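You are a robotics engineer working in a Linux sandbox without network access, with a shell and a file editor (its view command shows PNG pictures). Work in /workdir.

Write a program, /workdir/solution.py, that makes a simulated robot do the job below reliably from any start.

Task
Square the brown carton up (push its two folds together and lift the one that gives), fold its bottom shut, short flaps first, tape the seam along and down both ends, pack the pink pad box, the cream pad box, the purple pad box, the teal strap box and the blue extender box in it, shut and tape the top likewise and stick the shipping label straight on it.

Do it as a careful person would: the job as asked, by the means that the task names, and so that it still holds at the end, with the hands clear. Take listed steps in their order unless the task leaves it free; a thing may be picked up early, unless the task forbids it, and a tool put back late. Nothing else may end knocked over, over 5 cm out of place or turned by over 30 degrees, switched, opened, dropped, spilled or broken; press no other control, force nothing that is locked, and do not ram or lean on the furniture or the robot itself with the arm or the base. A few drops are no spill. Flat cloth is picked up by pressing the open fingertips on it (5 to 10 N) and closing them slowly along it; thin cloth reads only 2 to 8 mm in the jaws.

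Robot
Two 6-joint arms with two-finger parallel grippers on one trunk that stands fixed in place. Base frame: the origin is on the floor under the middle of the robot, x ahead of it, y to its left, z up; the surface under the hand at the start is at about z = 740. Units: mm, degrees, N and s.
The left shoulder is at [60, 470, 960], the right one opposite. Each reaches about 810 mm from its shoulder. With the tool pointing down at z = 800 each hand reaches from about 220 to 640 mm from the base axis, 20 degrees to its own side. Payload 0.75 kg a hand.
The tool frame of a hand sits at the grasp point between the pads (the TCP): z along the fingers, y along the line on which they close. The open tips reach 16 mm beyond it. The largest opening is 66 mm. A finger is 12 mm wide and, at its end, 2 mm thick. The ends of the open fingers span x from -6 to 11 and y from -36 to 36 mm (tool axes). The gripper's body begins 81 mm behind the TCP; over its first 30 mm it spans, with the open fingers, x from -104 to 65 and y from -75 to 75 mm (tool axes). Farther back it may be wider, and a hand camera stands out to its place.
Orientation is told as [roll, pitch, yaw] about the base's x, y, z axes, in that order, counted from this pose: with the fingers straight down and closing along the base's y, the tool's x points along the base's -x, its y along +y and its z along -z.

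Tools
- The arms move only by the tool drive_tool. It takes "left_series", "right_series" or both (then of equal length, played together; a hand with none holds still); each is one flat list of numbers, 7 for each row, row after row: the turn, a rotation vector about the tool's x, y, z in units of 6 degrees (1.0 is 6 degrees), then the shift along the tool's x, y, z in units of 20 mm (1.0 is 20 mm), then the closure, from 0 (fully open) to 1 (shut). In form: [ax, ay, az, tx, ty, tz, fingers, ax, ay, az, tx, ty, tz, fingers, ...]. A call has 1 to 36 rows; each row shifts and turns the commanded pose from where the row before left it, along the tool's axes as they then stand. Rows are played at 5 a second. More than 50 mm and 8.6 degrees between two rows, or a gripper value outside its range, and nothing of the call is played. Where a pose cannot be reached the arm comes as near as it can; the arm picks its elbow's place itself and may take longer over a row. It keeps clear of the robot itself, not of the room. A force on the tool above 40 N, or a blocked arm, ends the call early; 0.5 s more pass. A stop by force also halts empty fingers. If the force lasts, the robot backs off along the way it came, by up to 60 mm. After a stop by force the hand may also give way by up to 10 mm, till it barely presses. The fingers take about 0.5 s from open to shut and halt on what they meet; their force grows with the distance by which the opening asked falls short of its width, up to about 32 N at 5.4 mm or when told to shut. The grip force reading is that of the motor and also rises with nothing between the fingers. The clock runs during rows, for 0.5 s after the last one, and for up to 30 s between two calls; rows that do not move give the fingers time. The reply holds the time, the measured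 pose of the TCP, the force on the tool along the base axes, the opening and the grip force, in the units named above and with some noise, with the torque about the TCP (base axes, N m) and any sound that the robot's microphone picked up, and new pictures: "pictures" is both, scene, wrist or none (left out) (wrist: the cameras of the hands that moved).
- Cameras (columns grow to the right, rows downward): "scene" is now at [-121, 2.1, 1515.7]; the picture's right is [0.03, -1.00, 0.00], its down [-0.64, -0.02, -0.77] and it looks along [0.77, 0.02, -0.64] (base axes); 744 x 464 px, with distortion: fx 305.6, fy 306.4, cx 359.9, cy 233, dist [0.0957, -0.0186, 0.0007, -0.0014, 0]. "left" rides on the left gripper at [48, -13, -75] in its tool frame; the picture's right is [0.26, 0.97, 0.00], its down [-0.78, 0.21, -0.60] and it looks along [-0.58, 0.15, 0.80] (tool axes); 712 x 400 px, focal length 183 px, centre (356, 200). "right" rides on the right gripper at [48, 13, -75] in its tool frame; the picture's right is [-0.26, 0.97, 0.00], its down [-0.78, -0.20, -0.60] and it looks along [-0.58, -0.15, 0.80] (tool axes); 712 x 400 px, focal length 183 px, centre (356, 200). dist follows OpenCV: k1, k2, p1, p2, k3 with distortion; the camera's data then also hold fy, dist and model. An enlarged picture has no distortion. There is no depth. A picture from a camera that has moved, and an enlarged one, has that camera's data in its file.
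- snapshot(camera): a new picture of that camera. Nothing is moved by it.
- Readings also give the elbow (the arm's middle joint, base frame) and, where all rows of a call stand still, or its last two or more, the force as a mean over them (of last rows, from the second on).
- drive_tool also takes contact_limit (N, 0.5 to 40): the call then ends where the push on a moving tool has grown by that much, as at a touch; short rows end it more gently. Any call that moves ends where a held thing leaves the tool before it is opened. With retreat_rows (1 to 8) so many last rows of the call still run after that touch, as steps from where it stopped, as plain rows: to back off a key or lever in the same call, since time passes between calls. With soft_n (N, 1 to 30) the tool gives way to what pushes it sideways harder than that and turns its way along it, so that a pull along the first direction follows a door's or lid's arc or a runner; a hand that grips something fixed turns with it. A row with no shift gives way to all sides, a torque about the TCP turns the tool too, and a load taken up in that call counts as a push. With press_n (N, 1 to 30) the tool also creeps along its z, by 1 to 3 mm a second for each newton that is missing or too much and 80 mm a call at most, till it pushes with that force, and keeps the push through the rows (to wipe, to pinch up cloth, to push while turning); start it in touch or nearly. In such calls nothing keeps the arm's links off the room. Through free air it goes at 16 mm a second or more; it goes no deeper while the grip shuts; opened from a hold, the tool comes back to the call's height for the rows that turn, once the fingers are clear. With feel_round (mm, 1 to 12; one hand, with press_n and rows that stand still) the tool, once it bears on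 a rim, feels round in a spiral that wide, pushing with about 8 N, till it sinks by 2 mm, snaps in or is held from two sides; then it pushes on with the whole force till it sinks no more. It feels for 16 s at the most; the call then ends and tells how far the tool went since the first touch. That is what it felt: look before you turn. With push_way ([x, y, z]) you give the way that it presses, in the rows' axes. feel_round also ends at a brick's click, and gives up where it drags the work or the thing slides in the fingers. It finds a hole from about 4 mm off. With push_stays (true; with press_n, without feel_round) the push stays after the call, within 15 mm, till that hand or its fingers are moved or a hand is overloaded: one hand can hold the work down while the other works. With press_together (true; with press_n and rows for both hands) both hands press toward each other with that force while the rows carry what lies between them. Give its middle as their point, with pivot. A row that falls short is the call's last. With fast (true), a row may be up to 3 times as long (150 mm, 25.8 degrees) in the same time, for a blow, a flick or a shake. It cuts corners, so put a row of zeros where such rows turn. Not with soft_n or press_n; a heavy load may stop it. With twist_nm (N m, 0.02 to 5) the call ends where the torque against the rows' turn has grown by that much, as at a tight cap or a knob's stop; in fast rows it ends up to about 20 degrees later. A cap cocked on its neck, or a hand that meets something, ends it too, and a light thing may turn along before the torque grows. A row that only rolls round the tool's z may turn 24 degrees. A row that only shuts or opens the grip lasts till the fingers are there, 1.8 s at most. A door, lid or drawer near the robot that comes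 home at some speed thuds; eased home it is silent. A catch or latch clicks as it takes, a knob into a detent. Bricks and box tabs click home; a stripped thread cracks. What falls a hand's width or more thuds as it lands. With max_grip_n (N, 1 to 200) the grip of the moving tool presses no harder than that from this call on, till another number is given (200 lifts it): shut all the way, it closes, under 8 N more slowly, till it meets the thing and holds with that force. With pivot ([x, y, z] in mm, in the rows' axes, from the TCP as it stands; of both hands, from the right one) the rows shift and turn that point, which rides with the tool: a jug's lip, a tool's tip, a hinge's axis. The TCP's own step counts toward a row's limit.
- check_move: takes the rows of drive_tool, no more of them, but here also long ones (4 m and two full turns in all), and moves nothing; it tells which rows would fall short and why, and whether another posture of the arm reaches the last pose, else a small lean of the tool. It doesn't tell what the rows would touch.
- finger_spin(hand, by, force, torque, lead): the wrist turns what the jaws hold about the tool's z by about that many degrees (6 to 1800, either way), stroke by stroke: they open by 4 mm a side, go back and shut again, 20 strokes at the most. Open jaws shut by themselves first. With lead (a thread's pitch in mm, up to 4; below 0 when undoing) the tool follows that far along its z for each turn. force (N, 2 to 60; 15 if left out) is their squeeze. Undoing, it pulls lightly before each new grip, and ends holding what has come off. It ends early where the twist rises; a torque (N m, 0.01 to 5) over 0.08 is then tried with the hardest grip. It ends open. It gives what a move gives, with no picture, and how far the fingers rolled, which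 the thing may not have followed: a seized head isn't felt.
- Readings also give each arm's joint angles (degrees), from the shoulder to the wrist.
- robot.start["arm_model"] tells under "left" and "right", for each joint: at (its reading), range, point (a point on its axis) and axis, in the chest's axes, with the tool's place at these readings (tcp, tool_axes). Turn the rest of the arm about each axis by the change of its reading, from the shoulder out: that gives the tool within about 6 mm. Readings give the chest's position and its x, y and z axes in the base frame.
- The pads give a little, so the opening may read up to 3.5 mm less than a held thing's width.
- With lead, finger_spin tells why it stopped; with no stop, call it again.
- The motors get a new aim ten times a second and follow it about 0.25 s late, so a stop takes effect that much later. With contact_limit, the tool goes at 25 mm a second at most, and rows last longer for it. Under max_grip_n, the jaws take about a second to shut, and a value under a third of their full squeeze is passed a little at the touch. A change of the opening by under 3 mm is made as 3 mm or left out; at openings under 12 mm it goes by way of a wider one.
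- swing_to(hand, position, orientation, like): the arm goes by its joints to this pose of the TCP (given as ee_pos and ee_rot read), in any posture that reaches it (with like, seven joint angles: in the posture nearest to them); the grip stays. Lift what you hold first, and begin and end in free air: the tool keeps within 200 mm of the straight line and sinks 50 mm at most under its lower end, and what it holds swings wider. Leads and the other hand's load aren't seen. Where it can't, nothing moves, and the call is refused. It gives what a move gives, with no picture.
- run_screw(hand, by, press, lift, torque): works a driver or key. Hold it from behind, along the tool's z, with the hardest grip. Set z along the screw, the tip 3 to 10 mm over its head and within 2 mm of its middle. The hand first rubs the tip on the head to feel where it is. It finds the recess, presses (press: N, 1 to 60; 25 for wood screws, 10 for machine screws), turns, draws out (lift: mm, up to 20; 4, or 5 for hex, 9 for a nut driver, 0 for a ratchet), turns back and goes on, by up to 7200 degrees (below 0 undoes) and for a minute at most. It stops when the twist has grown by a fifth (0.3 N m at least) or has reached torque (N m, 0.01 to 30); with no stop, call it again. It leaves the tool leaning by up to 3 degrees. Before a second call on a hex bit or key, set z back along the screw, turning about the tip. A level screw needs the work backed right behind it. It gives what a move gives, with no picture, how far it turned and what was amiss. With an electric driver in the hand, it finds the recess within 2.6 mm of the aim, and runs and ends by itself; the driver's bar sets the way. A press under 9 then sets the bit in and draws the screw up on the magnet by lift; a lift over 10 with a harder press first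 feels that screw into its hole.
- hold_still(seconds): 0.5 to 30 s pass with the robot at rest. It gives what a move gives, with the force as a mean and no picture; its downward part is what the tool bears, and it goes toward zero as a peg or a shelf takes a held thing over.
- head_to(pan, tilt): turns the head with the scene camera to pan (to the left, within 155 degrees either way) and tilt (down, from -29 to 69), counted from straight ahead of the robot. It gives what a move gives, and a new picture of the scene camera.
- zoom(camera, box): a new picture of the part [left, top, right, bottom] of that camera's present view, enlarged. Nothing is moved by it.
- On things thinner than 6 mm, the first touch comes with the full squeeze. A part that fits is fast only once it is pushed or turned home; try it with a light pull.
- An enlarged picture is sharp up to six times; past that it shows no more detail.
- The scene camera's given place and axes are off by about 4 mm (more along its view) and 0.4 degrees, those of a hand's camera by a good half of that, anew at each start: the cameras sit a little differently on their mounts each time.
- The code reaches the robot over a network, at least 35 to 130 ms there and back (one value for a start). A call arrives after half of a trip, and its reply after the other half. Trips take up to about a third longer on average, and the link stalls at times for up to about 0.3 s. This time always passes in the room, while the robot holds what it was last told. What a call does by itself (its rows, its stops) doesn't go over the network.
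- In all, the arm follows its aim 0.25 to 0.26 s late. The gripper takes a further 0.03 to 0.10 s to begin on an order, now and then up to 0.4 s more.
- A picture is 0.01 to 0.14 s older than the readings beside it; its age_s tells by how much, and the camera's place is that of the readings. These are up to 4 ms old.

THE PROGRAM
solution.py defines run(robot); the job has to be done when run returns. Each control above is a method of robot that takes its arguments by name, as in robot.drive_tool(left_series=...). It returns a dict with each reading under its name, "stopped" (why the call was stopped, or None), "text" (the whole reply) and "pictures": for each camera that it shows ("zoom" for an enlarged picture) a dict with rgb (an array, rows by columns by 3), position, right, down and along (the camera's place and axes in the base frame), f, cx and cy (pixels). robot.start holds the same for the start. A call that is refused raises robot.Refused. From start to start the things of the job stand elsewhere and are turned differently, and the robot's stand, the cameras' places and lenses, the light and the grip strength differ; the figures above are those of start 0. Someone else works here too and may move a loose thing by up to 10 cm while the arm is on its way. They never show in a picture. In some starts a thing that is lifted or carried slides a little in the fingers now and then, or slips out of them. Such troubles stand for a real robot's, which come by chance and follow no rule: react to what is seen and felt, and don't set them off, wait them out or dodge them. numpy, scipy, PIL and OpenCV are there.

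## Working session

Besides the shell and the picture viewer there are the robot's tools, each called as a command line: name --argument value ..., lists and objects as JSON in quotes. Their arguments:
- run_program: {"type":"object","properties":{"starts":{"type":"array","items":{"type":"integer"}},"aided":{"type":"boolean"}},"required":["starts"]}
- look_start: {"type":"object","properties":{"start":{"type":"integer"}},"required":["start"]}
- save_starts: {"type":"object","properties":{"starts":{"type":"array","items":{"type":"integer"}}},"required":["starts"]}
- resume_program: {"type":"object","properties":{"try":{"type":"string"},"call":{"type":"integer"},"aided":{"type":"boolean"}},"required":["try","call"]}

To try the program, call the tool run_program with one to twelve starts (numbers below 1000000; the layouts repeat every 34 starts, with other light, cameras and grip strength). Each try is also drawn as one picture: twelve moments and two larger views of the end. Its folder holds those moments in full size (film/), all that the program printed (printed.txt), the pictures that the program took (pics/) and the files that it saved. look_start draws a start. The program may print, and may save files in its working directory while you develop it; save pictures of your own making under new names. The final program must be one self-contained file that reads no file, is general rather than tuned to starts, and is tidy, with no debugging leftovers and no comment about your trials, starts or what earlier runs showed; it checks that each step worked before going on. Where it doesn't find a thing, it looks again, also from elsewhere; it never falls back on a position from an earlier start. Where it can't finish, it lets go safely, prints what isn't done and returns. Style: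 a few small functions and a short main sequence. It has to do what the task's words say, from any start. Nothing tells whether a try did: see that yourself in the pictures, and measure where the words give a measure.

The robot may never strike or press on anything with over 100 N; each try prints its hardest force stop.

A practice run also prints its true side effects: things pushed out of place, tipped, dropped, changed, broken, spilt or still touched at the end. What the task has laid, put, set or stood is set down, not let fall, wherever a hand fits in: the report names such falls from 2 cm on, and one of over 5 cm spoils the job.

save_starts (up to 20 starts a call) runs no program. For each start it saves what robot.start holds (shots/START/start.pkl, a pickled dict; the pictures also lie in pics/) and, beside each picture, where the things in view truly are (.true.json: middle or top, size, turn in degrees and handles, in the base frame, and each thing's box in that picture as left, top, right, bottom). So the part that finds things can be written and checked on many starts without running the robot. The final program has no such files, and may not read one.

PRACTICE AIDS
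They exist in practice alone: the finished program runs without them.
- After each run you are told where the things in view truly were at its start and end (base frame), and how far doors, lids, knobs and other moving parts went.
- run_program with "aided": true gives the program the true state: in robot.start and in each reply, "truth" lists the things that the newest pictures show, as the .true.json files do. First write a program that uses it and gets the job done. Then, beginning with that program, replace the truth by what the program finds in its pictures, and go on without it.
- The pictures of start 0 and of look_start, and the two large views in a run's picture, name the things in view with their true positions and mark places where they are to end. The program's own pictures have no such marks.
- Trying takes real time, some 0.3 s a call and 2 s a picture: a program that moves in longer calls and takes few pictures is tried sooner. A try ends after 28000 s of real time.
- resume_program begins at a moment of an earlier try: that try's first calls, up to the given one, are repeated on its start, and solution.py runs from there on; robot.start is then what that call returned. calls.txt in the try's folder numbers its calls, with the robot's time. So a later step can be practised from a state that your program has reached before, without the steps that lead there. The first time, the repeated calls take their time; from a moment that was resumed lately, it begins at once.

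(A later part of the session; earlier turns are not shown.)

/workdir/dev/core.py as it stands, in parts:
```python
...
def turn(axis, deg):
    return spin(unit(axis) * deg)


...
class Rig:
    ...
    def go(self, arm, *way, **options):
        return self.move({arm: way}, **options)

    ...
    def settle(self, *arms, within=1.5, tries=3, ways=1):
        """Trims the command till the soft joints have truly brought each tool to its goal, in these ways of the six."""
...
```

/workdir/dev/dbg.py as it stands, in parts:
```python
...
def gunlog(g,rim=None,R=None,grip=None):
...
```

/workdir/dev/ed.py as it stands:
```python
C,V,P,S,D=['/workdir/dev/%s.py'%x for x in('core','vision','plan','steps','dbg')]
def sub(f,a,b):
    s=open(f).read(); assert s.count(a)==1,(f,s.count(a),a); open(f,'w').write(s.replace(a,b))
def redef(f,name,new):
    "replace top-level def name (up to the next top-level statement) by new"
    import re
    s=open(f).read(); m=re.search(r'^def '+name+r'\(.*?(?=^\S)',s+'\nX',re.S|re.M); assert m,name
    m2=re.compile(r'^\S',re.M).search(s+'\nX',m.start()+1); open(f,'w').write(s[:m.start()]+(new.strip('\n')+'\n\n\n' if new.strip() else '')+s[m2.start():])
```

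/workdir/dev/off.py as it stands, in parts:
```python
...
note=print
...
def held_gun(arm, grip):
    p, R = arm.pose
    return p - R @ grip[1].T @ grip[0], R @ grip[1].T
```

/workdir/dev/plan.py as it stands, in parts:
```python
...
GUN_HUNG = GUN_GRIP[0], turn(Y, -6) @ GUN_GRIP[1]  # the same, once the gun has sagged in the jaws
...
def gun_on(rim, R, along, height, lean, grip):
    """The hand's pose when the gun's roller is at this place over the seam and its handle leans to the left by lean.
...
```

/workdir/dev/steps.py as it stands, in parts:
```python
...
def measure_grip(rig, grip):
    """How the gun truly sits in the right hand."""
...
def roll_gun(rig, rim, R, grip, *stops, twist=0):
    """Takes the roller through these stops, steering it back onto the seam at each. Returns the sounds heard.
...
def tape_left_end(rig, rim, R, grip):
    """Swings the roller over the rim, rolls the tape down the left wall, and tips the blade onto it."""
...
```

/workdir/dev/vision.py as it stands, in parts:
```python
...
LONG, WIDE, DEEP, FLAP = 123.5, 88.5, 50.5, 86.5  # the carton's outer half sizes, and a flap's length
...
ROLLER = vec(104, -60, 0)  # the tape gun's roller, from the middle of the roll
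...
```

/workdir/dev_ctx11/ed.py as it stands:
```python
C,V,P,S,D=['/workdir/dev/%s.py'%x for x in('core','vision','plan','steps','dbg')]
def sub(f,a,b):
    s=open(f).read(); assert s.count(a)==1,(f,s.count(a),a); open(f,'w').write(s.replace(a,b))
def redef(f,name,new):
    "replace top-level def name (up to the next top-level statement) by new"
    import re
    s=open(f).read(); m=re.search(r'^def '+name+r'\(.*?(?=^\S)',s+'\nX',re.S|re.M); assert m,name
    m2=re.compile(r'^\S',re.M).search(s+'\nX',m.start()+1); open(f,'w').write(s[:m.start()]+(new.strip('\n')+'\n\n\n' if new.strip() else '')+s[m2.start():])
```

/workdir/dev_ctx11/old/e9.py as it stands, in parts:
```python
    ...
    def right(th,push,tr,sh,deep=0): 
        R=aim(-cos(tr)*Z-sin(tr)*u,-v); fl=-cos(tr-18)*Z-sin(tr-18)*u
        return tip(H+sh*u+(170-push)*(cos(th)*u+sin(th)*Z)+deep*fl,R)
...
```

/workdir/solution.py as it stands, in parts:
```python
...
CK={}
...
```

```bash
cd /workdir && cat dev/vision.py; cat dev/dbg.py; cat dev/build.py dev/e33.py dev/l2.sh
```

```text
TINTS = {"grey": (0, 0), "card": (0.55, 0.06), "tape": (1.3, 0.15), "red": (1.1, -0.5), "board": (-0.13, 0.12),
         "pink": (0.18, -0.17), "cream": (0.13, 0.03), "purple": (-0.16, -0.24), "teal": (-0.47, 0.19), "blue": (-0.6, -0.04)}
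KINDRED = {"card": ("tape",), "red": ("pink",), "tape": ("card", "red", "pink")}


class Target:
    """How a kind of thing stands out in a picture: where it is, where it may be hidden, and a signal for its edges."""

    def __init__(self, view, kind):
        self.view = view
        light, warm, green = tints(view.colour)
        names = np.array(list(TINTS))[np.argmin([(warm - w)**2 + 3 * (green - g)**2 for w, g in TINTS.values()], axis=0)]
        pale = np.isin(names, ("grey", "cream"))
        hidden = (light < 0.2) | np.isin(names, list(GOODS) if kind == "board" else [])
        if kind == "white":
            mask, signal, hidden = pale & (light > 0.7), view.colour[..., 2], hidden & False
        elif kind == "black":
            mask, signal, hidden = hidden, -light, hidden & False
        else:
            mask = np.isin(names, [kind, *KINDRED.get(kind, ())])
            signal = np.mean(view.colour, -1) * (np.dstack([warm, green]) @ (unit(TINTS[kind] * vec(1, 3))))
            if kind == "cream":
                lit = (pale & (light > 0.85)).astype(np.float32)
                glare = pale & (light * cv2.blur(lit, (240, 240)) > 1.07 * cv2.blur(light * lit, (240, 240)))
                mask, signal = mask | glare, np.where(glare, 0.15, signal)
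        self.layers = np.dstack([mask & ~hidden, hidden, signal]).astype(np.float32)


def search(target, solids, guess, radius, turns):
    """The place within radius of the guess, at one of these turns, whose outline best covers the thing. With a score up to 1."""
    view, level = target.view, TABLE + np.vstack(solids)[:, 2].mean()
    size = np.linalg.norm(np.vstack(solids), axis=1).max() * 1.3 + 30
    cell = max(2.5, size / 45, radius / 90)
    half, small = int((radius + size) / cell), int(size / cell)
    grid = np.stack(np.meshgrid(*[np.arange(-half, half + 1) * cell] * 2), -1)
    points = np.dstack([grid + guess[:2], np.full(grid.shape[:2], level)])
    mask, hidden, _ = np.moveaxis(view.sample(target.layers, view.project(points).reshape(grid.shape)), -1, 0)
    seen = np.nan_to_num(2 * mask + hidden - 1)
    best = -1.0, guess
    for yaw in guess[2] + np.array(turns):
        cover = np.zeros((2 * small + 1,) * 2, np.float32)
        for solid in placed(solids, *guess[:2], yaw):
            shadow = view.eye[:2] + (solid - view.eye)[:, :2] * (level - view.eye[2]) / (solid[:, 2:] - view.eye[2])
            cv2.fillConvexPoly(cover, cv2.convexHull(np.round((shadow - guess[:2]) / cell + small).astype(np.int32)), 1)
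        ring = cv2.dilate(cover, np.ones((7, 7), np.uint8)) - cover
        score = cv2.filter2D(seen, -1, cover / cover.sum() - ring / max(ring.sum(), 1)) / 2 - (np.linalg.norm(grid, axis=-1) > radius)
        at = np.unravel_index(score.argmax(), score.shape)
        if score[at] > best[0]:
            best = score[at], vec(*(guess[:2] + grid[at]), yaw)
    return best[1], best[0]


def outline(view, solids, spacing=7):
    """Points on the outline of some convex solids, as blends of two corners, with outward normals."""
    corners, first = np.vstack(solids), np.cumsum([0] + [len(s) for s in solids])
    pixels = np.clip(view.project(corners), -3000, 3000)
    cover = np.zeros(view.rgb.shape[:2], np.uint8)
    rows = []
    for a, b in zip(first, first[1:]):
        hull = a + cv2.convexHull(pixels[a:b].astype(np.float32), returnPoints=False)[:, 0]
        cv2.fillConvexPoly(cover, np.round(pixels[hull] * 16).astype(np.int32), 1, shift=4)
        for i, j in zip(hull, np.roll(hull, -1)):
            side = pixels[j] - pixels[i]
            count = int(min(norm(side), 1500) / spacing)
            rows += [(i, j, (k + 0.5) / count, side[1] / norm(side), -side[0] / norm(side)) for k in range(count)]
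    rows = np.reshape(rows, (-1, 5))
    blend = np.zeros((len(rows), len(corners)))
    blend[np.arange(len(rows)), rows[:, 0].astype(int)] = 1 - rows[:, 2]
    blend[np.arange(len(rows)), rows[:, 1].astype(int)] = rows[:, 2]
    if not len(rows):
        return blend, rows[:, 3:]
    beyond = view.project(blend @ corners)[:, None] + rows[:, None, 3:] * vec(2, 5)[:, None]
    free = view.sample(cover.astype(np.float32), beyond).max(1) < 0.5
    return blend[free], rows[free, 3:]


def find_edges(target, solids, reach):
    """Matches the solids' outline with the thing's edges in the picture, within reach pixels."""
    blend, normals = outline(target.view, solids)
    if not len(blend):
        return blend, normals, normals, 0
    pixels = target.view.project(blend @ np.vstack(solids))
    steps = np.arange(-reach - 4, reach + 4.1, 0.5)
    mask, hidden, signal = np.moveaxis(target.view.sample(target.layers, pixels[:, None] + normals[:, None] * steps[:, None]), -1, 0)
    fall = np.nan_to_num(signal[:, 6:-10] - signal[:, 10:-6])
    plain = (mask[:, :-16] > 0.5) & (mask[:, 16:] < 0.5) & (hidden[:, 16:] < 0.5)
    score = np.where(plain, fall, 0) / (1 + (steps[8:-8] / reach) ** 2)
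    best = score[:, 1:-1].argmax(1) + 1
    a, b, c = (fall[np.arange(len(best)), best + k] for k in (-1, 0, 1))
    offset = steps[8 + best] + 0.25 * np.clip((a - c) / np.minimum(a - 2 * b + c, -1e-6), -2, 2)
    good = score.max(1) > 0.02
    in_sight = good | (hidden[:, len(steps) // 2 + 8] < 0.5)
    return blend[good], normals[good], (pixels + normals * offset[:, None])[good], in_sight.sum()


def fit(targets, shape, start, spread, reaches=(25, 12, 6, 4), prepare=None, expected=None):
    """Adjusts the parameters of shape (a list of convex solids) till its outline lies on the edges seen.

    spread tells how far each may be from what is expected. Returns them, and the share of the
    outline in sight that then matches, for each picture.
    """
    values, spread = np.array(start, float), np.array(spread, float)
    expected = values.copy() if expected is None else expected

    def misses(values):
        if prepare:
            prepare(values)
        corners = np.vstack(shape(values))
        return [((t.view.project(blend @ corners) - seen) * normals).sum(1) for t, (blend, normals, seen, _) in zip(targets, edges)]

    for reach in reaches:
        if prepare:
            prepare(values)
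        edges = [find_edges(t, shape(values), reach) for t in targets]
        for _ in range(3):
            miss = np.concatenate(misses(values))
            slopes = np.column_stack([(np.concatenate(misses(values + d)) - miss) * 100 for d in np.diag(spread / 100)])
            scale = reach / 5
            weight = 0.3 / (scale**2 + miss**2)
            values += spread * np.linalg.solve((slopes.T * weight) @ slopes + np.eye(len(values)),
                                               -(slopes.T * weight) @ miss - (values - expected) / spread)
    return values, [(np.abs(m) < 2.5).sum() / max(e[3], 12) for m, e in zip(misses(values), edges)]


# ---------------------------------------------------------------- the things

LONG, WIDE, DEEP, FLAP = 123.5, 88.5, 50.5, 86.5  # the carton's outer half sizes, and a flap's length
UNDER = {"bottom": FLAP, "top": 3.5}  # how high its walls are off the table with this side up
GOODS = {"pink": (105, 52, 38), "cream": (105, 52, 38), "purple": (105, 52, 38), "teal": (75, 45, 32), "blue": (75, 45, 32)}
BOARD, LABEL = (350, 170, 8), (114, 76, 1)
GUN_LEVEL, LABEL_LEVEL = 29.0, 74.0  # above the table
ROLLER = vec(104, -60, 0)  # the tape gun's roller, from the middle of the roll


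def moved(solids, p, R=np.eye(3)):
    return [solid @ R.T + p for solid in solids]


def placed(solids, x, y, yaw, z=TABLE):
    return moved(solids, vec(x, y, z), turn(Z, yaw))


def frame(place, z=TABLE):
    return vec(*place[:2], z), turn(Z, place[2])


def block(xs, ys, zs):
    return np.array([(x, y, z) for x in xs for y in ys for z in zs], float)


def cuboid(length, width, height, foot=0.0):
    return [block((-length / 2, length / 2), (-width / 2, width / 2), (foot, foot + height))]


def arc(x, y, radius, angles, zs=(-22, 26)):
    return np.array([(x + radius * cos(a), y + radius * sin(a), z) for a in angles for z in zs])


def gun_parts():
    """The tape gun's red core and handle, from the middle of its roll, with x along the handle to the nose."""
    handle = np.vstack([block((-187, -59), (-37, -17), (-15, 13)), block((-189, -57), (-34.5, -19.5), (-17, 15))])
    return [arc(0, 0, 36, range(0, 360, 15), (26,)), handle]


def whole_gun():
    """The same with the roll and the tape that runs from it round the roller."""
    roller = arc(*ROLLER[:2], 13, range(206, 341, 15))
    return [arc(0, 0, 54, range(0, 360, 15)), gun_parts()[1], np.vstack([arc(0, 0, 54, [26]), roller[:2]]), roller]


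def flat_carton():
    """The upper faces of the flat carton. x runs from fold to fold, the raised one ahead."""
    def sheet(x0, x1, half, z0, z1):
        return np.array([(x, y, z) for x, z in ((x0, z0), (x1, z1)) for y in (-half, half)], float)
    return [sheet(-206, -35, 47, 7.5, 13.5), sheet(-202.5, -38, 133.5, 7.5, 13.5), sheet(-35, 206, 51, 13.5, 13.5),
            sheet(-32, 202.5, 137, 13.5, 13.5), sheet(-202.5, 32, 137, 3.5, 3.5), sheet(38, 202.5, 133.5, 3.5, 9.5)]


def carton(under, over):
    """The squared carton on the table, from below the middle of its walls, with flaps that stand out by so much below and above."""
    def ring(inset, low, high):
        return np.vstack([block((inset - 120, 120 - inset), (-WIDE, WIDE), (low, high)),
                          block((-LONG, LONG), (inset - 85, 85 - inset), (low + 4, high - 4))])
    return [ring(0, under, under + 2 * DEEP), ring(3.5, 0, under + 2 * DEEP + over)]


def long_flaps(under, *angles):
    """The near long flap, and the far one, turned in by these angles."""
    hinge, flap = vec(0, 3.5 - WIDE, under + 2 * DEEP), block((3.5 - LONG, LONG - 3.5), (-3.5, 0), (0, FLAP))
    return [(flap @ turn(X, angle) + hinge) * vec(1, side, 1) for angle, side in zip(angles, (1, -1))]


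def lying_carton(angle=90.0, far=FLAP):
    """The carton as a tube on its side, with its end walls raised by angle."""
    def laid(x, y, z):
        inner = np.clip(y, -85, 85)
        return x + inner * cos(angle), z - FLAP - DEEP, 3.5 + (inner + 85) * sin(angle) + y - inner
    return [np.column_stack(laid(*solid.T)) for solid in carton(FLAP, far)]


SURE = 1.1  # how well a shape has to fit a picture
SHAPES = {  # how each thing is seen
    "flat carton": ("card", flat_carton()),
    "lying carton": ("card", lying_carton()),
    "lying taped carton": ("card", lying_carton(far=3.5)),
    **{f"carton with its {side} {state}": ("card", solids) for side, under in UNDER.items() for state, solids in (
        ("open", carton(under, FLAP)), ("ajar", carton(under, 3.5) + long_flaps(under, 22)),
        ("loose", carton(under, 3.5) + long_flaps(under, 51, 51)), ("shut", carton(under, 1)))},
    "tape gun": ("red", moved(gun_parts(), GUN_LEVEL * Z)),
    "roller": ("black", None),
    "goods board": ("board", cuboid(*BOARD)),
    "label": ("white", cuboid(*LABEL, LABEL_LEVEL)),
    "stuck label": ("white", cuboid(*LABEL, UNDER["top"] + 2 * DEEP + 1)),
    **{name: (name, cuboid(*size, 4)) for name, size in GOODS.items()}}


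def locate(view, name, guess, radius, turns=40, solids=None):
    """The place (x, y, heading) within radius of a guess where a thing best fits one picture, and how well: up to 2."""
    target, solids = Target(view, SHAPES[name][0]), solids or SHAPES[name][1]
    place, score = search(target, solids, guess, radius, np.arange(-turns, turns + 1, 8))
    place, score = search(target, solids, place, 25, np.arange(-6, 7, 2))
    scale = view.focal[0] / norm(view.eye - frame(place)[0])
    fits = [fit([target], lambda v: placed(solids, *v), start, [8, 8, 5], np.ceil(scale * vec(10, 5, 2) + 2)) for start in (place, guess)]
    place, (match,) = max(fits, key=lambda found: found[1])
    note(f"  locate {name} {view.camera} {place} score {score:.2f} match {match:.2f}")
    return place, score + match * (score > 0.4)


def surroundings(name, guess, radius):
    corners = np.vstack(placed(SHAPES[name][1], *guess))
    return np.vstack([corners + radius * way for way in (X, -X, Y, -Y)])


def find(rig, name, guess=None, radius=110, turns=40, free=HANDS):
    """Finds a thing with the scene camera; failing that, farther afield with the free hands parked, then with their cameras."""
    guess = np.array(rig.places[name] if guess is None else guess, float)

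    def views():
        yield rig.zoom(surroundings(name, guess, radius), margin=0), radius, turns
        park(rig, *free)
        yield rig.zoom(surroundings(name, guess, radius + 80), margin=0), radius + 80, min(88, turns + 24)
        for arm in map(rig.arms.get, free):
            for pose in [pose for pose in survey_poses(arm, frame(guess, TABLE + 120)[0]) if slack(arm.hand, *pose) > 10][:2]:
                rig.swing(arm, *pose)
                view = rig.snap(arm.hand)
                park(rig, arm.hand)
                yield view, radius + 40, turns

    for view, *scope in views():
        place, quality = locate(view, name, guess, *scope)
        if quality > SURE:
            rig.places[name] = place
            return place
    raise Failed(f"the {name} was not found")


def recognise(rig, names, guess, radius=110):
    """Which of these shapes the carton has now."""
    park(rig, *HANDS)
    view = rig.zoom(np.vstack([surroundings(name, guess, radius) for name in names]), margin=0)
    found = {name: locate(view, name, guess, radius) for name in names}
    name = max(found, key=lambda name: found[name][1])
    if found[name][1] > SURE:
        rig.places["carton"] = found[name][0]
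    return name


def find_opened(rig, guess):
    """The place of the carton that lies on its side, and the angle to which its end walls have risen."""
    target = Target(rig.zoom(np.vstack(placed(cuboid(620, 400, 180), *guess)), margin=0), "card")
    trials = [(*search(target, lying_carton(angle), guess, 160, range(-20, 21, 10)), angle) for angle in (2, 15, 30, 50, 70, 90, 110)]
    place, score, angle = max(trials, key=lambda trial: trial[1])
    values, (match,) = fit([target], lambda v: placed(lying_carton(v[3]), *v[:3]), [*place, angle], [15, 15, 6, 12], (25, 15, 8, 4))
    note(f"  opened {values} score {score:.2f} match {match:.2f} | {state(rig)}")
    if score + match < 0.9:
        raise Failed("the carton was not found")
    return values[:3], values[3]


def table_edge(view):
    """The x at which the bright table begins."""
    xs = np.arange(130, 380, 4)
    light = view.sample(tints(view.colour)[0], view.project(block(xs, range(-450, 300, 10), (TABLE,))).reshape(len(xs), -1, 2))
    return xs[np.cumsum(np.nansum(np.sign(light - 0.62), axis=1)).argmin()] + 2.0


def apart(a, b):
    """How far the ends of a thing have moved between two places."""
    return norm((a - b)[:2]) + 1.5 * abs(wrap(a[2] - b[2]))


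# ---------------------------------------------------------------- calibration

def park(rig, *hands):
    rig.leave(*map(rig.arms.get, hands))
    for arm in map(rig.arms.get, hands):
        side = np.sign(SHOULDER[arm.hand][1])
        if norm(arm.pose[0] - vec(220, 400 * side, 1100)) > 15:
            rig.swing(arm, vec(220, 400 * side, 1100), turn(Z, -20 * side) @ DOWN)


def survey_poses(arm, middle):
    """Four unlike postures from which a hand's camera sees a place."""
    out = (middle - SHOULDER[arm.hand]) * vec(1, 1, 0)
    ahead, side = unit(out), np.cross(Z, unit(out))
    for back, aside, height, twist in ((30, 0, 270, 0), (50, 120, 240, 50), (140, 0, 340, 0), (50, -110, 240, -50)):
        p = middle - (back + 0.85 * max(0, norm(out) - 560)) * ahead + aside * side + height * Z
        yield p, aim(middle - p, side) @ turn(Z, twist) @ turn(Y, 10)


def calibrate(rig):
    """Finds the joints' zero errors and the cameras' mounting errors from many views of the flat carton."""
    park(rig, *HANDS)
    rig.look_ahead()
    place = find(rig, "flat carton", (440, -150, -90), 230)
    targets = [Target(rig.zoom(np.vstack(placed(flat_carton(), *place))), "card")]
    for arm in rig.arms.values():
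        for pose in survey_poses(arm, frame(place)[0]):
            rig.swing(arm, *pose)
            targets.append(Target(rig.snap(arm.hand), "card"))
        park(rig, arm.hand)
    if apart(place, find(rig, "flat carton")) > 8:
        raise Failed("the flat carton has been moved")
    parts = {"scene": slice(3, 9), "left": slice(9, 24), "right": slice(24, 39)}

    def prepare(values):
        for t in targets:
            t.view.place(values[parts[t.view.camera]])

    arm_spread = [2, 0.5, 0.5, 3, 2, 3, 2.5, 2.5, 1.5, 0.25, 0.25, 0.25, 2, 2, 2]
    values, match = fit(targets, lambda v: placed(flat_carton(), *v[:3]), [*place] + [0] * 36,
                        [20, 20, 3, 0.4, 0.4, 0.4, 4, 4, 6] + 2 * arm_spread, (45, 30, 20, 12, 6, 4, 3), prepare)
    note(f"  calibrate {np.round(match, 2).tolist()} {values}")
    if np.mean(match) < 0.6:
        raise Failed("the cameras' pictures do not agree")
    rig.scene_errors, rig.left.errors, rig.right.errors = (values[part] for part in parts.values())
    for arm in rig.arms.values():
        arm.goal = arm.pose


def survey(rig):
    """Finds all the things of the job."""
    rig.edge = table_edge(rig.snap("scene"))
    x, y, _ = find(rig, "flat carton")
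    board = find(rig, "goods board", (x, y + 360, 0), 170)
    for name in GOODS:
        find(rig, name, board, 190, 88)
    find(rig, "tape gun", (x + 40, y - 300, 0), 190, 48)
    find(rig, "label", (x + 220, y - 130, 0), 160, 48)


import json, time, pickle, traceback, os
np.set_printoptions(precision=1,suppress=True,linewidth=200)
G=None
def note(*a):
    with open('log.txt','a') as f: print(f"[{G.n if G else 0}]",*a,file=f)
class DRig(Rig):
    def __init__(s,robot):
        s.n=0; s.truth={}; s.seen=[]; s.reply=robot.start; s.took(robot.start); super().__init__(robot)
    def took(s,r):
        if 'truth' in r: s.seen=[t['name'] for t in r['truth']]
        for t in r.get('truth',[]): s.truth[t['name']]=t
    def call(s,name,**kw):
        s.n+=1
        try: r=super().call(name,**kw)
        except Failed as e:
            s.n-=1; note('REFUSED',name,str(e)[:300]); raise
        s.took(r)
        if 'left_ee_pos' in r:
            s.reply=r
            if name in('drive_tool','hold_still','swing_to') and not r['stopped']:
                with open('kp.txt','a') as f:
                    for h,a in s.arms.items():
                        if h+'_series' in kw or kw.get('hand')==h: print(h,name,*np.round(np.r_[inverse(h,*a.told,a.flipped),inverse(h,*a.read,a.flipped),a.force,r[h+'_torque']],3).tolist(),file=f)
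            extra=[l[:260] for l in r['text'].split('\n') if not l.startswith(('clock','left_','right_','chest','head pan','stops so far','left joints','right joints'))]
            if extra and name!='head_to': note('  !',name,extra)
        return r
    def show(s,tag,*arms):
        note(f"{tag}",*[f"{a.hand[0].upper()} p{a.pose[0]} e{a.pose[0]-a.goal[0]} er{rotvec(a.pose[1]@a.goal[1].T)} F{a.force.round()} w{a.width}" for a in arms or s.arms.values()])
    def peek(s,P,half=250):
        return s.zoom([P+half*d for d in (Y,-Y)],margin=0)
def state(g):
    T=g.truth; c=T.get('brown carton',{})
    return ' '.join(map(str,['C' if 'brown carton' in g.seen else 'C(old)',c.get('centre'),c.get('yaw'),'tilt',c.get('tilt'),*[f"{n[13:].replace(' flap','').replace('bottom','b').replace('top','t').replace(' ','.')}={T[n]['now']:.0f}" for n in sorted(g.seen) if 'now' in T[n] and (abs(T[n]['now'])>3 or 'wall' in n)]]))
def thing(g,key):
    return ' '.join(('' if n in g.seen else 'OLD ')+f"{t['centre']} yaw {t.get('yaw')} tilt {t.get('tilt')}" for n,t in g.truth.items() if key in n)
def savepic(name,rgb): cv2.imwrite(name,np.ascontiguousarray(rgb[:,:,::-1]))
def ck(name,**st):
    g=G
    while os.path.exists(f'ck_{name}.pkl'): name+='+'
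    d={k:v for k,v in g.__dict__.items() if k not in('robot','arms','left','right','scene','reply')}
    d['reply']={k:v for k,v in g.reply.items() if k!='pictures'}
    d['_arms']={h:dict(a.__dict__) for h,a in g.arms.items()}
    d['_scene']={k:v for k,v in g.scene.__dict__.items() if k not in('rgb','colour')}; d['_shape']=g.scene.rgb.shape
    pickle.dump((d,st),open(f'ck_{name}.pkl','wb')); open(f'ck_{name}.txt','w').write(f"{g.n} {g.reply['clock']}")
    note(f"CK {name} t={g.reply['clock']}",state(g))
def restore(robot):
    import base64,zlib
    d,st=pickle.loads(zlib.decompress(base64.b64decode(CK[min(CK,key=lambda t:abs(t-robot.start["clock"]))])))
    g=DRig.__new__(DRig); DRig.__init__(g,robot); arms=g.arms; g.__dict__.update(d)
    for h in HANDS: arms[h].__dict__.update(d['_arms'][h])
    g.scene=View.__new__(View); g.scene.__dict__.update(d['_scene']); g.scene.rgb=np.zeros(d['_shape'],np.uint8)
    return g,st
def run(robot):
    global G
    G,st=restore(robot) if CK else (DRig(robot),{})
    env=globals(); env.update(st); env.update(g=G,rig=G,robot=robot)
    try: exec(CODE,env)
    except Exception as e:
        note('EXC',traceback.format_exc()[-900:]); print('EXC',repr(e)[:200]); G.show('at exc'); note(state(G))
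        try: G.snap('scene')
        except Exception: pass

def R_yaw(R,yaw): return heading(R[:,0])+wrap(yaw-heading(R[:,0]),180)
def gunlog(g,rim=None,R=None,grip=None):
    if 'red tape gun' not in g.truth: return f'w {g.right.width} F {norm(g.right.force):.0f} miss {g.right.miss[:3]@R if rim is not None else 0}'
    A=g.right; T=g.truth['red tape gun']; O,ax=held_gun(A,grip or GUN_GRIP)
    c,h=np.array(T['centre']),np.array(T['handles'][0]); d=unit(c-h); n=unit(np.cross(d,ax[:,1])); a=turn(n,-10.6)@d; b=np.cross(n,a)
    s=f"pivot {np.degrees(np.arcsin(a@ax[:,2])):.1f} O-err {ax.T@(c+37*a+8.5*b-O)} w {A.width} {'' if 'red tape gun' in g.seen else 'OLD'}"
    if rim is None: return s
    C=g.truth['brown carton']; RT=turn(Z,R_yaw(R,C['yaw'])); cc=np.array(C['centre'],float)
    rimT=cc+RT[:,1]*86.75*np.sign((rim-cc)@RT[:,1]); rimT[2]=rim[2]
    lean=np.degrees(np.arctan2(a@R[:,0],-a[2])); tilt=np.degrees(np.arcsin(a@R[:,1]))
    return f"w {A.width} l {lean:.0f} t {tilt:.0f} m {(A.miss[:3]@R).round()} true {(RT.T@(c+141*a-51.5*b-rimT)).round()} mine {(R.T@(O+ax@ROLLER-rim)).round()} F {norm(A.force):.0f}"
def away(g,rim,R,grip):
    p,Q=gun_on(rim,R,-LONG-45,-30,40,grip); g.go(g.right,(p,Q),gun_on(rim,R,-LONG-45,70,30,grip),gun_on(rim,R,LONG,110,10,grip),step=15)
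def inspect(g,rim,R):
    g.shift(g.left,70*Z); w=rim+R@vec(-LONG,0,-25); p=w+R@vec(-120,0,70)
    g.swing(g.left,p,aim(w-p,R[:,1])@turn(Y,20),(False,True)); v=g.snap('left')
    g.zoom([w+R@vec(0,a,b) for a in(-90,90) for b in(-60,50)],v)


def job(g,first=0,last=99):
    names=[(a[0] if a else f.__name__) for f,*a in JOB]
    first=names.index(first) if isinstance(first,str) else first; last=names.index(last) if isinstance(last,str) else last
    for name,step in list(zip(names,JOB))[first:last+1]:
        attempt(g,*step); ck(name)
        if name in('blue','press_label'): g.peek(frame(g.places['carton'])[0]+100*Z,190)
    note('JOB END')
def inspect_r(g,rim,R):
    w=rim+R@vec(LONG,0,-25); p=w+R@vec(90,-30,130)
    g.swing(g.right,p,aim(w-p,-R[:,1])@turn(Y,20),(False,True)); v=g.snap('right')
    g.zoom([w+R@vec(0,a,b) for a in(-90,90) for b in(-60,50)],v)
"""build.py 'stage code' [rundir ckname]...   (stage code is python run with g; ck('name') saves a checkpoint)"""
import sys,base64,zlib,os,glob
s=''.join(open(f'/workdir/dev/{p}.py').read() for p in ('core','vision','plan','steps','dbg'))
code=sys.argv[1]
if code.endswith('.py'): code=open('/workdir/dev/'+code).read()
s+='\nCODE='+repr(code)+'\nCK={}\n'
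for run,name in zip(sys.argv[2::2],sys.argv[3::2]):
    d=sorted(glob.glob(f'/workdir/runs/{run}*'))[0]; n,t=open(f'{d}/ck_{name}.txt').read().split()
    s+=f'CK[{t}]="'+base64.b64encode(zlib.compress(open(f'{d}/ck_{name}.pkl','rb').read())).decode()+'"\n'
    print('resume',os.path.basename(d),'at',n,t)
open('/workdir/solution.py','w').write(s); compile(s,'s','exec'); compile(code,'c','exec')
tape_seam(g,'bottom'); ck('taped')
g.bear(g.left,0); park(g,'left'); note(state(g))
#!/bin/bash
# l2.sh NNN [from] [exclude] [width]: compact log
for d in $([ -d /workdir/runs/$1 ] && echo /workdir/runs/$1 || ls -d /workdir/runs/$1*); do echo "== $(basename $d)"; sed -n "/${2:-CK cal}/,\$p" $d/log.txt | grep -v "${3:-xxxx}\|^ \|^$\|Traceback\|run_path\|\] EXC" | sed 's/np.float64//; s/(the readings are.*//; s/ er\[[^]]*\]//g; s/\.0\b//g; s/  */ /g; s/\[ /[/g' | awk '/ press [0-9]/{sub(/.*press/,""); printf "%s", $0; f=1; next} {if(f)print ""; f=0; print}' | cut -c1-${4:-230}; done
```

```bash
cd /workdir && ls runs | tail -20; for r in 087 088 089; do for d in runs/$r*; do echo == $d; grep -n "roll \|heard\|aside\|FAILED" $d/log.txt | tail -22 | sed 's/\.0\b//g; s/  */ /g; s/\[ /[/g; s/\. / /g; s/\.\]/]/g' | cut -c1-150; done; done
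```

```text
080_start21
080_start23
080_start24
080_start27
080_start3
080_start8
081_start27
082_start27
083_start1
083_start21
083_start23
083_start24
083_start27
083_start8
084_start8
085_start27
086_start27
087_start27
088_start8
089_start21
== runs/087_start27
45:[308] ! drive_tool ['heard: rip']
46:[308] roll [-7 -2 12] w 22.8 l 13 t -1 m [-5 -2 -17] true [-2 -1 13] mine [-0 2 15] F 13
48:[309] aside -1 q 1.37
49:[310] ! drive_tool ['heard: rip']
50:[310] roll [-34 -2 12] w 22.8 l 13 t -1 m [-4 0 -17] true [-31 -4 13] mine [-28 -1 15] F 12
52:[311] aside -0 q 1.37
53:[312] ! drive_tool ['heard: rip']
54:[312] roll [-61 -2 12] w 22.8 l 13 t -0 m [-4 1 -17] true [-59 -2 14] mine [-55 -2 15] F 13
56:[313] aside -0 q 1.37
57:[314] ! drive_tool ['heard: rip']
58:[314] roll [-88 -2 12] w 22.8 l 13 t -1 m [-3 -1 -17] true [-87 -2 14] mine [-84 -1 15] F 15
60:[315] aside -0 q 1.31
61:[316] ! drive_tool ['heard: rip']
62:[316] roll [-112 -2 12] w 22.8 l 13 t -1 m [-4 0 -17] true [-111 -3 13] mine [-108 0 15] F 14
63:[317] roll [-136 6 25] w 22.4 l 23 t -5 m [2 1 5] true [-148 -16 -2] mine [-139 -4 1] F 30
64:[318] roll [-150 -4 46] w 22.4 l 44 t 6 m [-0 0 7] true [-158 -11 -20] mine [-151 -1 -12] F 18
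65:[321] ! drive_tool ['heard: rip']
66:[321] roll [-112 -4 46] w 22.4 l 42 t 6 m [10 2 0] true [-139 -14 -18] mine [-126 1 -6] F 37
67:[322] ! drive_tool ['heard: rip']
68:[322] roll [-112 -18 46] w 22.4 l 41 t 6 m [8 1 -5] true [-139 -15 -28] mine [-126 -0 -16] F 2
69:[323] ! drive_tool ['heard: snap']
70:[323] roll [-112 -32 46] w 22.4 l 42 t 6 m [10 -0 -12] true [-139 -15 -34] mine [-126 4 -22] F 25
== runs/088_start8
46:[255] ! drive_tool ['heard: rip']
47:[255] roll [-7 -2 12] w 22.4 l 12 t -0 m [-3 1 -15] true [-8 -2 13] mine [-2 -0 13] F 13
49:[256] aside -0 q 1.37
50:[257] ! drive_tool ['heard: rip']
51:[257] roll [-34 -2 12] w 22.4 l 13 t -0 m [-3 -0 -15] true [-34 -0 13] mine [-30 0 13] F 12
53:[258] aside 0 q 1.37
54:[259] ! drive_tool ['heard: rip']
55:[259] roll [-61 -2 12] w 22.4 l 13 t -0 m [-4 -0 -15] true [-60 -1 13] mine [-56 1 13] F 14
57:[260] aside -0 q 1.36
58:[261] ! drive_tool ['heard: rip']
59:[261] roll [-88 -2 12] w 22.4 l 12 t -1 m [-4 -1 -15] true [-87 -2 13] mine [-83 -1 13] F 15
61:[262] aside 1 q 1.37
62:[263] ! drive_tool ['heard: rip']
63:[263] roll [-112 -2 12] w 22.4 l 12 t -1 m [-4 -0 -15] true [-114 -4 13] mine [-107 -1 13] F 16
64:[264] roll [-136 6 25] w 22.1 l 22 t -3 m [1 1 5] true [-150 -11 -1] mine [-137 -2 1] F 27
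65:[265] roll [-150 -4 46] w 22.1 l 44 t 7 m [1 -1 7] true [-164 -10 -19] mine [-152 -1 -12] F 31
67:[270] ! drive_tool ['heard: rip']
68:[270] roll [-112 -4 46] w 22.4 l 39 t 7 m [4 2 -1] true [-143 -12 -20] mine [-123 2 -7] F 36
69:[271] ! drive_tool ['heard: rip']
70:[271] roll [-112 -18 46] w 22.4 l 39 t 7 m [3 1 -8] true [-144 -13 -28] mine [-123 0 -15] F 8
71:[272] ! drive_tool ['heard: snap']
72:[272] roll [-112 -32 46] w 22.4 l 39 t 7 m [5 1 -15] true [-144 -14 -34] mine [-123 2 -21] F 20
== runs/089_start21
46:[242] ! drive_tool ['heard: rip']
47:[242] roll [-34 -2 12] w 22 l 13 t -1 m [-2 1 -17] true [-33 -5 13] mine [-29 -1 15] F 12
49:[243] aside -0 q 1.28
50:[244] ! drive_tool ['heard: rip']
51:[244] roll [-61 -2 12] w 22 l 13 t -1 m [-3 1 -17] true [-61 -5 13] mine [-56 -0 15] F 13
53:[245] aside -0 q 1.28
54:[246] ! drive_tool ['heard: rip']
55:[246] roll [-88 -2 12] w 22 l 13 t -0 m [-3 -0 -17] true [-88 -2 13] mine [-82 -0 15] F 14
57:[247] aside -1 q 1.23
58:[248] ! drive_tool ['heard: rip']
59:[248] roll [-112 -2 12] w 22 l 13 t -1 m [-3 0 -17] true [-112 -5 13] mine [-107 -0 15] F 14
60:[249] roll [-136 6 25] w 21.9 l 22 t -4 m [2 1 6] true [-153 -15 -3] mine [-139 -3 -0] F 25
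61:[250] roll [-150 -4 46] w 21.9 l 43 t 7 m [2 0 7] true [-166 -12 -21] mine [-153 -0 -12] F 32
63:[252] aside -0 q 0.96
64:[253] roll [-124 -4 46] w 22.6 l 45 t 6 m [4 0 7] true [-139 -16 -21] mine [-118 -3 -5] F 32
65:[254] roll [-124 -16 46] w 22.6 l 44 t 5 m [3 0 8] true [-139 -19 -34] mine [-117 -3 -18] F 16
66:[255] roll [-124 -28 46] w 22.6 l 44 t 5 m [2 -0 4] true [-140 -20 -42] mine [-117 -3 -26] F 11
67:[256] roll [-124 -28 46] w 23.2 l 44 t 4 m [2 -0 4] true [-138 -22 -43] mine [-113 -4 -23] F 8
68:[257] roll [-124 -28 46] w 23.9 l 43 t 4 m [2 -0 5] true [-139 -25 -45] mine [-106 -6 -18] F 11
69:[258] roll [-124 -28 46] w 24.3 l 43 t 3 m [2 -0 5] true [-140 -29 -46] mine [-101 -7 -14] F 10
70:[259] ! drive_tool ['heard: snap']
71:[259] roll [-124 -36 36] w 24.3 l 24 t 0 m [0 -3 8] true [-168 -21 -61] mine [-120 -0 -42] F 25
```

```bash
cd /workdir && for r in 087 088 089; do for d in runs/$r*; do echo == $d; grep -n "roll \|aside\|grip\|follow" $d/log.txt | head -24 | sed 's/\.0\b//g; s/  */ /g; s/\[ /[/g; s/\. / /g; s/\.\]/]/g' | cut -c1-150; done; done; ls runs/089_start21/pics | tail -12
```

```text
== runs/087_start27
1:[250] follow [386 -198.5 -76.3] 0.48 
6:[264] grip [-2.7 1.2 -1.1 -0.1 -5.6 0.2] 0.75 pivot 1.1 O-err [1.9 3 1.4] w 21.8 
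7:[269] grip [2.9 -2 -0.3 -0.3 -0.5 0.3] 0.63 pivot 1.1 O-err [1.2 -3.5 -0.3] w 21.8 
8:[270] follow [386.3 -198.4 -76.3] 0.46 
9:[271] roll [148 -28 9] w 21.8 l 9 t -1 m [-1 0 3] true [142 -4 -33] mine [148 -2 -31] F 13
10:[275] roll [124 -28 9] w 22.1 l 12 t 0 m [-4 -1 -1] true [133 1 -30] mine [134 1 -27] F 17
11:[276] roll [124 -28 9] w 22.5 l 12 t -0 m [-5 -1 -1] true [133 2 -30] mine [129 2 -27] F 17
12:[277] roll [124 -28 9] w 23.1 l 13 t -1 m [-4 -0 -0] true [134 2 -31] mine [121 3 -27] F 15
13:[278] roll [124 -28 9] w 23.8 l 12 t -0 m [-4 -0 -0] true [133 3 -31] mine [115 3 -27] F 13
15:[279] roll [124 -28 9] w 24.4 l 13 t 0 m [-6 -1 -1] true [136 6 -31] mine [109 8 -25] F 6
16:[280] roll [120 -17 9] w 25 l 13 t -1 m [-5 0 2] true [134 0 -23] mine [106 5 -17] F 15
18:[281] roll [120 -6 9] w 25 l 13 t -0 m [-4 1 1] true [134 2 -11] mine [104 7 -6] F 16
19:[282] roll [120 -4 10] w 22.9 l 15 t 7 m [-2 1 0] true [133 22 -10] mine [123 0 -4] F 13
20:[283] roll [128 6 12] w 22.8 l 16 t 7 m [0 -1 1] true [137 22 -0] mine [128 2 5] F 16
21:[284] roll [120 22 14] w 22.6 l 17 t 7 m [1 1 -0] true [124 20 17] mine [117 -1 22] F 18
22:[285] grip [-4.7 0.6 -0.8 3.2 -7.5 2 ] 0.64 pivot 0.3 O-err [1.7 -4.5 -0.4] w 22.6 
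23:[286] follow [387.4 -198.3 -76.4] 0.38 
24:[287] roll [105 18 12] w 22.6 l 12 t -1 m [2 -1 -1] true [98 -1 16] mine [103 2 19] F 18
26:[288] roll [103 9 12] w 22.6 l 12 t 0 m [2 -2 -7] true [96 -2 13] mine [101 4 16] F 16
27:[289] roll [101 3 12] w 22.8 l 12 t 1 m [1 -0 -13] true [96 -1 13] mine [101 5 16] F 19
28:[290] roll [98 -2 12] w 22.8 l 13 t 0 m [-1 0 -17] true [96 -3 13] mine [100 4 15] F 22
30:[291] aside -1 q 1.46
32:[292] roll [75 -2 12] w 22.8 l 14 t -1 m [-4 2 -17] true [79 -4 13] mine [81 -1 15] F 12
34:[293] aside -0 q 1.47
== runs/088_start8
1:[193] follow [377.7 -205.6 -78.2] 0.25 
8:[212] grip [-1.5 1.1 -1.2 -0.4 -4.5 0.6] 0.73 pivot 0.7 O-err [0.6 -2.4 1.4] w 21.8 
9:[218] grip [-2.7 -2 -1.8 -0.3 0.4 -0.4] 0.62 pivot 0.4 O-err [0.7 -1.4 0.5] w 21.8 
10:[219] follow [374.8 -200.9 -76.2] 0.41 
11:[220] roll [148 -28 9] w 21.8 l 9 t -2 m [1 1 5] true [138 -5 -34] mine [147 -3 -33] F 15
12:[223] roll [124 -28 9] w 22.1 l 12 t 1 m [-5 0 -2] true [129 2 -27] mine [135 1 -26] F 18
13:[224] roll [124 -28 9] w 22.4 l 12 t -0 m [-5 -0 -2] true [130 1 -27] mine [128 2 -26] F 19
14:[225] roll [124 -28 9] w 23.1 l 13 t 0 m [-5 0 -2] true [132 2 -28] mine [121 2 -26] F 16
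16:[226] roll [124 -28 9] w 23.8 l 13 t 0 m [-5 -0 -2] true [132 4 -28] mine [114 5 -25] F 14
17:[227] roll [120 -17 9] w 24.1 l 14 t 2 m [-4 -0 -1] true [132 8 -19] mine [110 4 -16] F 17
19:[228] roll [120 -6 9] w 24.1 l 14 t 1 m [-3 -1 2] true [132 8 -10] mine [108 4 -7] F 15
20:[229] roll [120 -4 10] w 23.1 l 16 t 5 m [-1 -0 -2] true [132 15 -6] mine [122 2 -2] F 17
21:[230] roll [128 6 12] w 22.4 l 15 t 4 m [1 0 0] true [130 14 1] mine [127 -0 6] F 14
22:[231] roll [120 22 14] w 22.4 l 17 t 5 m [1 -0 -1] true [120 15 19] mine [117 2 23] F 17
23:[232] grip [-4.4 0.4 -0.8 2.1 -4.9 2.6] 0.59 pivot 0.5 O-err [0.4 -0.6 1.3] w 22.4 
24:[233] follow [375.8 -200.6 -76.2] 0.34 
25:[234] roll [105 18 12] w 22.4 l 12 t 0 m [1 1 -2] true [94 -1 19] mine [103 -0 20] F 19
27:[235] roll [103 9 12] w 22.4 l 12 t -0 m [1 -0 -5] true [92 -2 13] mine [101 1 14] F 6
28:[236] roll [101 3 12] w 22.4 l 12 t -1 m [1 -1 -11] true [93 -2 13] mine [100 4 14] F 10
29:[237] roll [98 -2 12] w 22.4 l 12 t 0 m [-1 -1 -16] true [92 -1 13] mine [100 4 13] F 16
31:[238] aside -3 q 1.48
33:[239] roll [75 -2 12] w 22.4 l 12 t -1 m [-1 0 -15] true [68 -3 13] mine [78 -0 13] F 11
35:[240] aside -0 q 1.58
37:[241] roll [50 -2 12] w 22.4 l 13 t -0 m [-3 0 -15] true [47 -2 13] mine [55 -0 13] F 11
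== runs/089_start21
1:[181] follow [384.6 -198.5 -76.3] 0.45 
6:[198] grip [-4.4 0.7 -2 0.8 -3 -0.1] 0.75 pivot 0.8 O-err [-8.9 -3.5 -0.4] w 21.9 
7:[203] grip [2.4 1.4 1.3 -1.2 -0.2 0.4] 0.64 pivot 1.5 O-err [1.7 0.3 9 ] w 21.9 
8:[204] follow [385 -198.3 -76.4] 0.45 
9:[205] roll [148 -28 9] w 21.9 l 8 t -2 m [0 -1 5] true [142 -6 -35] mine [147 -1 -33] F 14
10:[209] roll [124 -28 9] w 22 l 11 t -1 m [-5 1 -2] true [132 -4 -29] mine [137 -1 -27] F 17
12:[210] roll [124 -28 9] w 22.4 l 12 t -1 m [-6 0 -2] true [135 -4 -29] mine [132 1 -27] F 13
13:[211] roll [120 -17 9] w 22.6 l 14 t 0 m [-4 1 -0] true [135 -1 -21] mine [126 -0 -17] F 16
15:[212] roll [120 -6 9] w 22.8 l 14 t 0 m [-4 -1 1] true [135 0 -10] mine [125 1 -7] F 12
16:[213] roll [120 -4 10] w 22.8 l 15 t 1 m [-1 0 -2] true [134 1 -5] mine [124 2 -3] F 17
17:[214] roll [128 6 12] w 22.2 l 15 t 2 m [0 1 1] true [132 2 1] mine [130 -0 5] F 15
18:[215] roll [120 22 14] w 22.2 l 16 t 2 m [1 1 -1] true [119 4 19] mine [117 -0 23] F 16
19:[216] grip [-2.5 0.3 -0.3 1.2 -2.7 1.4] 0.56 pivot 0.7 O-err [1.5 1 8.6] w 22.2 
20:[217] follow [386.4 -197.9 -76.3] 0.35 
21:[218] roll [105 18 12] w 22 l 12 t -1 m [-1 0 -0] true [100 -3 17] mine [106 0 18] F 17
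23:[219] roll [103 9 12] w 22 l 12 t -1 m [0 -3 -6] true [98 -1 13] mine [104 5 15] F 9
24:[220] roll [101 3 12] w 22 l 12 t 0 m [-1 -2 -11] true [98 2 13] mine [104 6 14] F 13
25:[221] roll [98 -2 12] w 22 l 13 t -1 m [-2 -1 -16] true [97 -1 13] mine [104 5 15] F 16
27:[222] aside -2 q 1.23
29:[223] roll [75 -2 12] w 22 l 13 t -1 m [-3 1 -16] true [75 -2 13] mine [82 -1 14] F 11
31:[224] aside 1 q 1.34
33:[225] roll [50 -2 12] w 22 l 13 t -1 m [-3 0 -16] true [52 -3 13] mine [58 -0 15] F 11
35:[236] follow [386.5 -198.7 -76.8] 0.30 
37:[237] aside -1 q 1.22
276_zoom.json
276_zoom.png
278_zoom.json
278_zoom.png
280_zoom.json
280_zoom.png
282_zoom.json
282_zoom.png
285_zoom.json
285_zoom.png
290_zoom.json
290_zoom.png
```

```bash
cd /workdir && cat > /tmp/e.py <<'EOF'
exec(open('dev/ed.py').read())
redef(S,'tape_left_end','''def tape_left_end(rig, rim, R, grip):
    """Swings the roller over the rim, rolls the tape down the left wall, and tips the blade onto it."""
    rig.right.trim = np.zeros(6)
    roll_gun(rig, rim, R, grip, (-LONG - 12, 6, 25), (-LONG - 26, -4, 46))
    with suppress(Failed):
        rig.settle(rig.right, within=3)
    grip = grip[0], turn(Y, 3) @ grip[1]
    note("  guess", gunlog(rig, rim, R, grip))
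    with suppress(Failed):
        grip = measure_grip(rig, grip)
    for aside, press in ((0, 6), (9, 12), (-9, 12), (0, 20), (18, 16)):
        roll = partial(roll_gun, rig, rim + aside * R[:, 1], R, grip)
        heard = roll((-LONG - 22, -9, 46), (press - LONG, -9, 46), (press - LONG, -22, 46))
        if "rip" in heard:
            break
    heard += roll((press - LONG, -36, 46))
    for lean in (36, 26, 18):
        heard += [] if "snap" in heard else roll((-LONG, -40, lean))
    rig.go(rig.right, *(gun_on(rim, R, *at, grip) for at in ((-LONG - 35, -30, 36), (-LONG - 35, 70, 30), (LONG + 45, 110, 20))), step=15)
''')
EOF
python3 /tmp/e.py; python3 - <<'EOF'
exec(open('/workdir/dev/off.py').read())
rim,R=np.zeros(3),np.eye(3)
g=GUN_HUNG
p,Q=gun_on(rim,R,0,0,12,g)
class A: pose=(p,Q)
for g2 in (g,(g[0],turn(Y,3)@g[1])):
    O,ax=held_gun(A,g2); print(O+ax@ROLLER)
EOF
python3 dev/build.py e33.py 083_start8 held_bottom 083_start24 held_bottom 083_start27 held_bottom 083_start21 held_bottom 083_start1 held_bottom 083_start23 held_bottom
```

```text
[0. 0. 0.]
[-0.1 -9.4  0.3]
resume 083_start8 at 192 269.3
resume 083_start24 at 187 277.3
resume 083_start27 at 249 348.2
resume 083_start21 at 180 265.9
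resume 083_start1 at 180 257.6
resume 083_start23 at 186 266.8
```

resume_program --try "083_start21" --call 180 --aided true

```text
start 21: the program ran to its end; ended at 369 s after 80 calls; force stops 0; side effects: order gun is still touched; picture: runs/090_start21/film.png
truly, at the start (base frame, mm): pink pad box middle [385.0, 27.0, 767.0], turned 177.0 degrees; brown carton inside top [391.0, -189.0, 828.0], turned -81.0 degrees; cream pad box middle [530.0, 13.0, 767.0], turned 172.0 degrees; purple pad box middle [349.0, 117.0, 767.0], turned 175.0 degrees; teal strap box middle [471.0, 105.0, 764.0], turned 178.0 degrees; blue extender box middle [583.0, 95.0, 764.0], turned 171.0 degrees; shipping label middle [702.0, -352.0, 815.0], turned -114.0 degrees; brown carton left bottom flap middle [341.0, -162.0, 749.0], turned to 0.0 degrees (shut 90.0, open 0.0); brown carton front bottom flap middle [342.0, -197.0, 742.0], turned to 0.0 degrees (shut 90.0, open 0.0); brown carton left wall middle [429.0, -147.0, 749.0], turned to 2.0 degrees (shut 90.0, open 0.0); brown carton back bottom flap middle [369.0, -365.0, 752.0], turned to 0.0 degrees (shut 90.0, open 0.0); brown carton back wall middle [462.0, -350.0, 752.0], turned to 178.0 degrees (shut 90.0, open 0.0); brown carton left top flap middle [518.0, -133.0, 749.0], turned to 0.0 degrees (shut 90.0, open 0.0); brown carton front top flap middle [528.0, -167.0, 742.0], turned to 0.0 degrees (shut 90.0, open 0.0); brown carton back top flap middle [554.0, -335.0, 752.0], turned to 0.0 degrees (shut 90.0, open 0.0); goods board middle [459.0, 63.0, 744.0], turned 85.0 degrees
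truly, at the end (base frame, mm): brown carton middle [300.0, -225.0, 876.0], turned -77.0 degrees; pink pad box middle [386.0, 29.0, 767.0], turned 176.0 degrees; brown carton inside top [385.0, -206.0, 921.0], turned -77.0 degrees; cream pad box middle [530.0, 14.0, 767.0], turned 172.0 degrees; purple pad box middle [349.0, 117.0, 767.0], turned 175.0 degrees; teal strap box middle [471.0, 106.0, 764.0], turned 178.0 degrees; blue extender box middle [583.0, 95.0, 764.0], turned 171.0 degrees; shipping label middle [702.0, -352.0, 815.0], turned -114.0 degrees; red tape gun middle [426.0, -365.0, 1188.0], turned -86.0 degrees; brown carton right bottom flap middle [401.0, -281.0, 923.0], turned to 90.0 degrees (shut 90.0, open 0.0); brown carton back bottom flap middle [427.0, -194.0, 927.0], turned to 90.2 degrees (shut 90.0, open 0.0); brown carton front bottom flap middle [342.0, -215.0, 927.0], turned to 90.2 degrees (shut 90.0, open 0.0); brown carton left bottom flap middle [368.0, -128.0, 923.0], turned to 90.0 degrees (shut 90.0, open 0.0); brown carton back wall middle [469.0, -184.0, 876.0], turned to 89.1 degrees (shut 90.0, open 0.0); brown carton left wall middle [358.0, -86.0, 876.0], turned to 90.9 degrees (shut 90.0, open 0.0)
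truly, parts that move: brown carton left bottom flap turns from 90 (shut) to 0 (open) degrees: 0 at the start, 0 to 90 on the way, 90 at the end; brown carton front bottom flap turns from 90 (shut) to 0 (open) degrees: 0 at the start, 0 to 90.3 on the way, 90.2 at the end; brown carton left wall turns from 90 (shut) to 0 (open) degrees: 2 at the start, 2 to 90.9 on the way, 90.9 at the end; brown carton back bottom flap turns from 90 (shut) to 0 (open) degrees: 0 at the start, 0 to 90.3 on the way, 90.2 at the end; brown carton back wall turns from 90 (shut) to 0 (open) degrees: 178 at the start, 89.1 to 178 on the way, 89.1 at the end; brown carton left top flap turns from 90 (shut) to 0 (open) degrees: 0 at the start, 0 to 0 on the way, 0 at the end; brown carton front top flap turns from 90 (shut) to 0 (open) degrees: 0 at the start, 0 to 4.6 on the way, 3 at the end; brown carton back top flap turns from 90 (shut) to 0 (open) degrees: 0 at the start, 0 to 0 on the way, 0 at the end
```

```bash
cd /workdir && cat > dev/le.sh <<'EOF'
#!/bin/bash
# le.sh RUN: the left end of each taping
for d in runs/$1*; do echo == $d; sed -n '/roll \[-136/,/roll \[-124. *-40\|FAILED\|CK \|warm/p' $d/log.txt | grep  "roll \|heard\|aside\|FAILED\|grip\|guess" | sed 's/\.0\b//g; s/  */ /g; s/\[ /[/g; s/\. / /g; s/\.\]/]/g; s/! drive_tool//' | cut -c1-150; done
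EOF
chmod +x dev/le.sh; dev/le.sh 090
```

```text
== runs/090_start21
[245] roll [-136 6 25] w 22 l 23 t -3 m [1 1 6] true [-146 -15 -2] mine [-138 -2 -0] F 26
[246] roll [-150 -4 46] w 22 l 45 t 6 m [1 0 6] true [-161 -15 -19] mine [-153 -1 -12] F 31
[249] guess w 22 l 45 t 7 m [1 -1 3] true [-160 -12 -14] mine [-149 -9 -8] F 34
[250] grip [1.2 2.9 -2.6 -0 -0.9 -0.6] 0.58 pivot 0.7 O-err [1.9 -0.4 5.6] w 22 
[251] roll [-146 -9 46] w 22 l 47 t 9 m [-0 -3 5] true [-149 -3 -16] mine [-143 2 -13] F 32
[252]  ['heard: rip']
[252] roll [-118 -9 46] w 22.4 l 41 t 9 m [3 2 3] true [-140 -4 -24] mine [-123 1 -13] F 29
[253] roll [-118 -22 46] w 22.4 l 41 t 8 m [2 2 -5] true [-139 -8 -29] mine [-122 -2 -19] F 7
[254]  ['heard: snap']
[254] roll [-118 -36 46] w 22.4 l 41 t 9 m [2 1 -5] true [-140 -5 -43] mine [-123 0 -33] F 7
```

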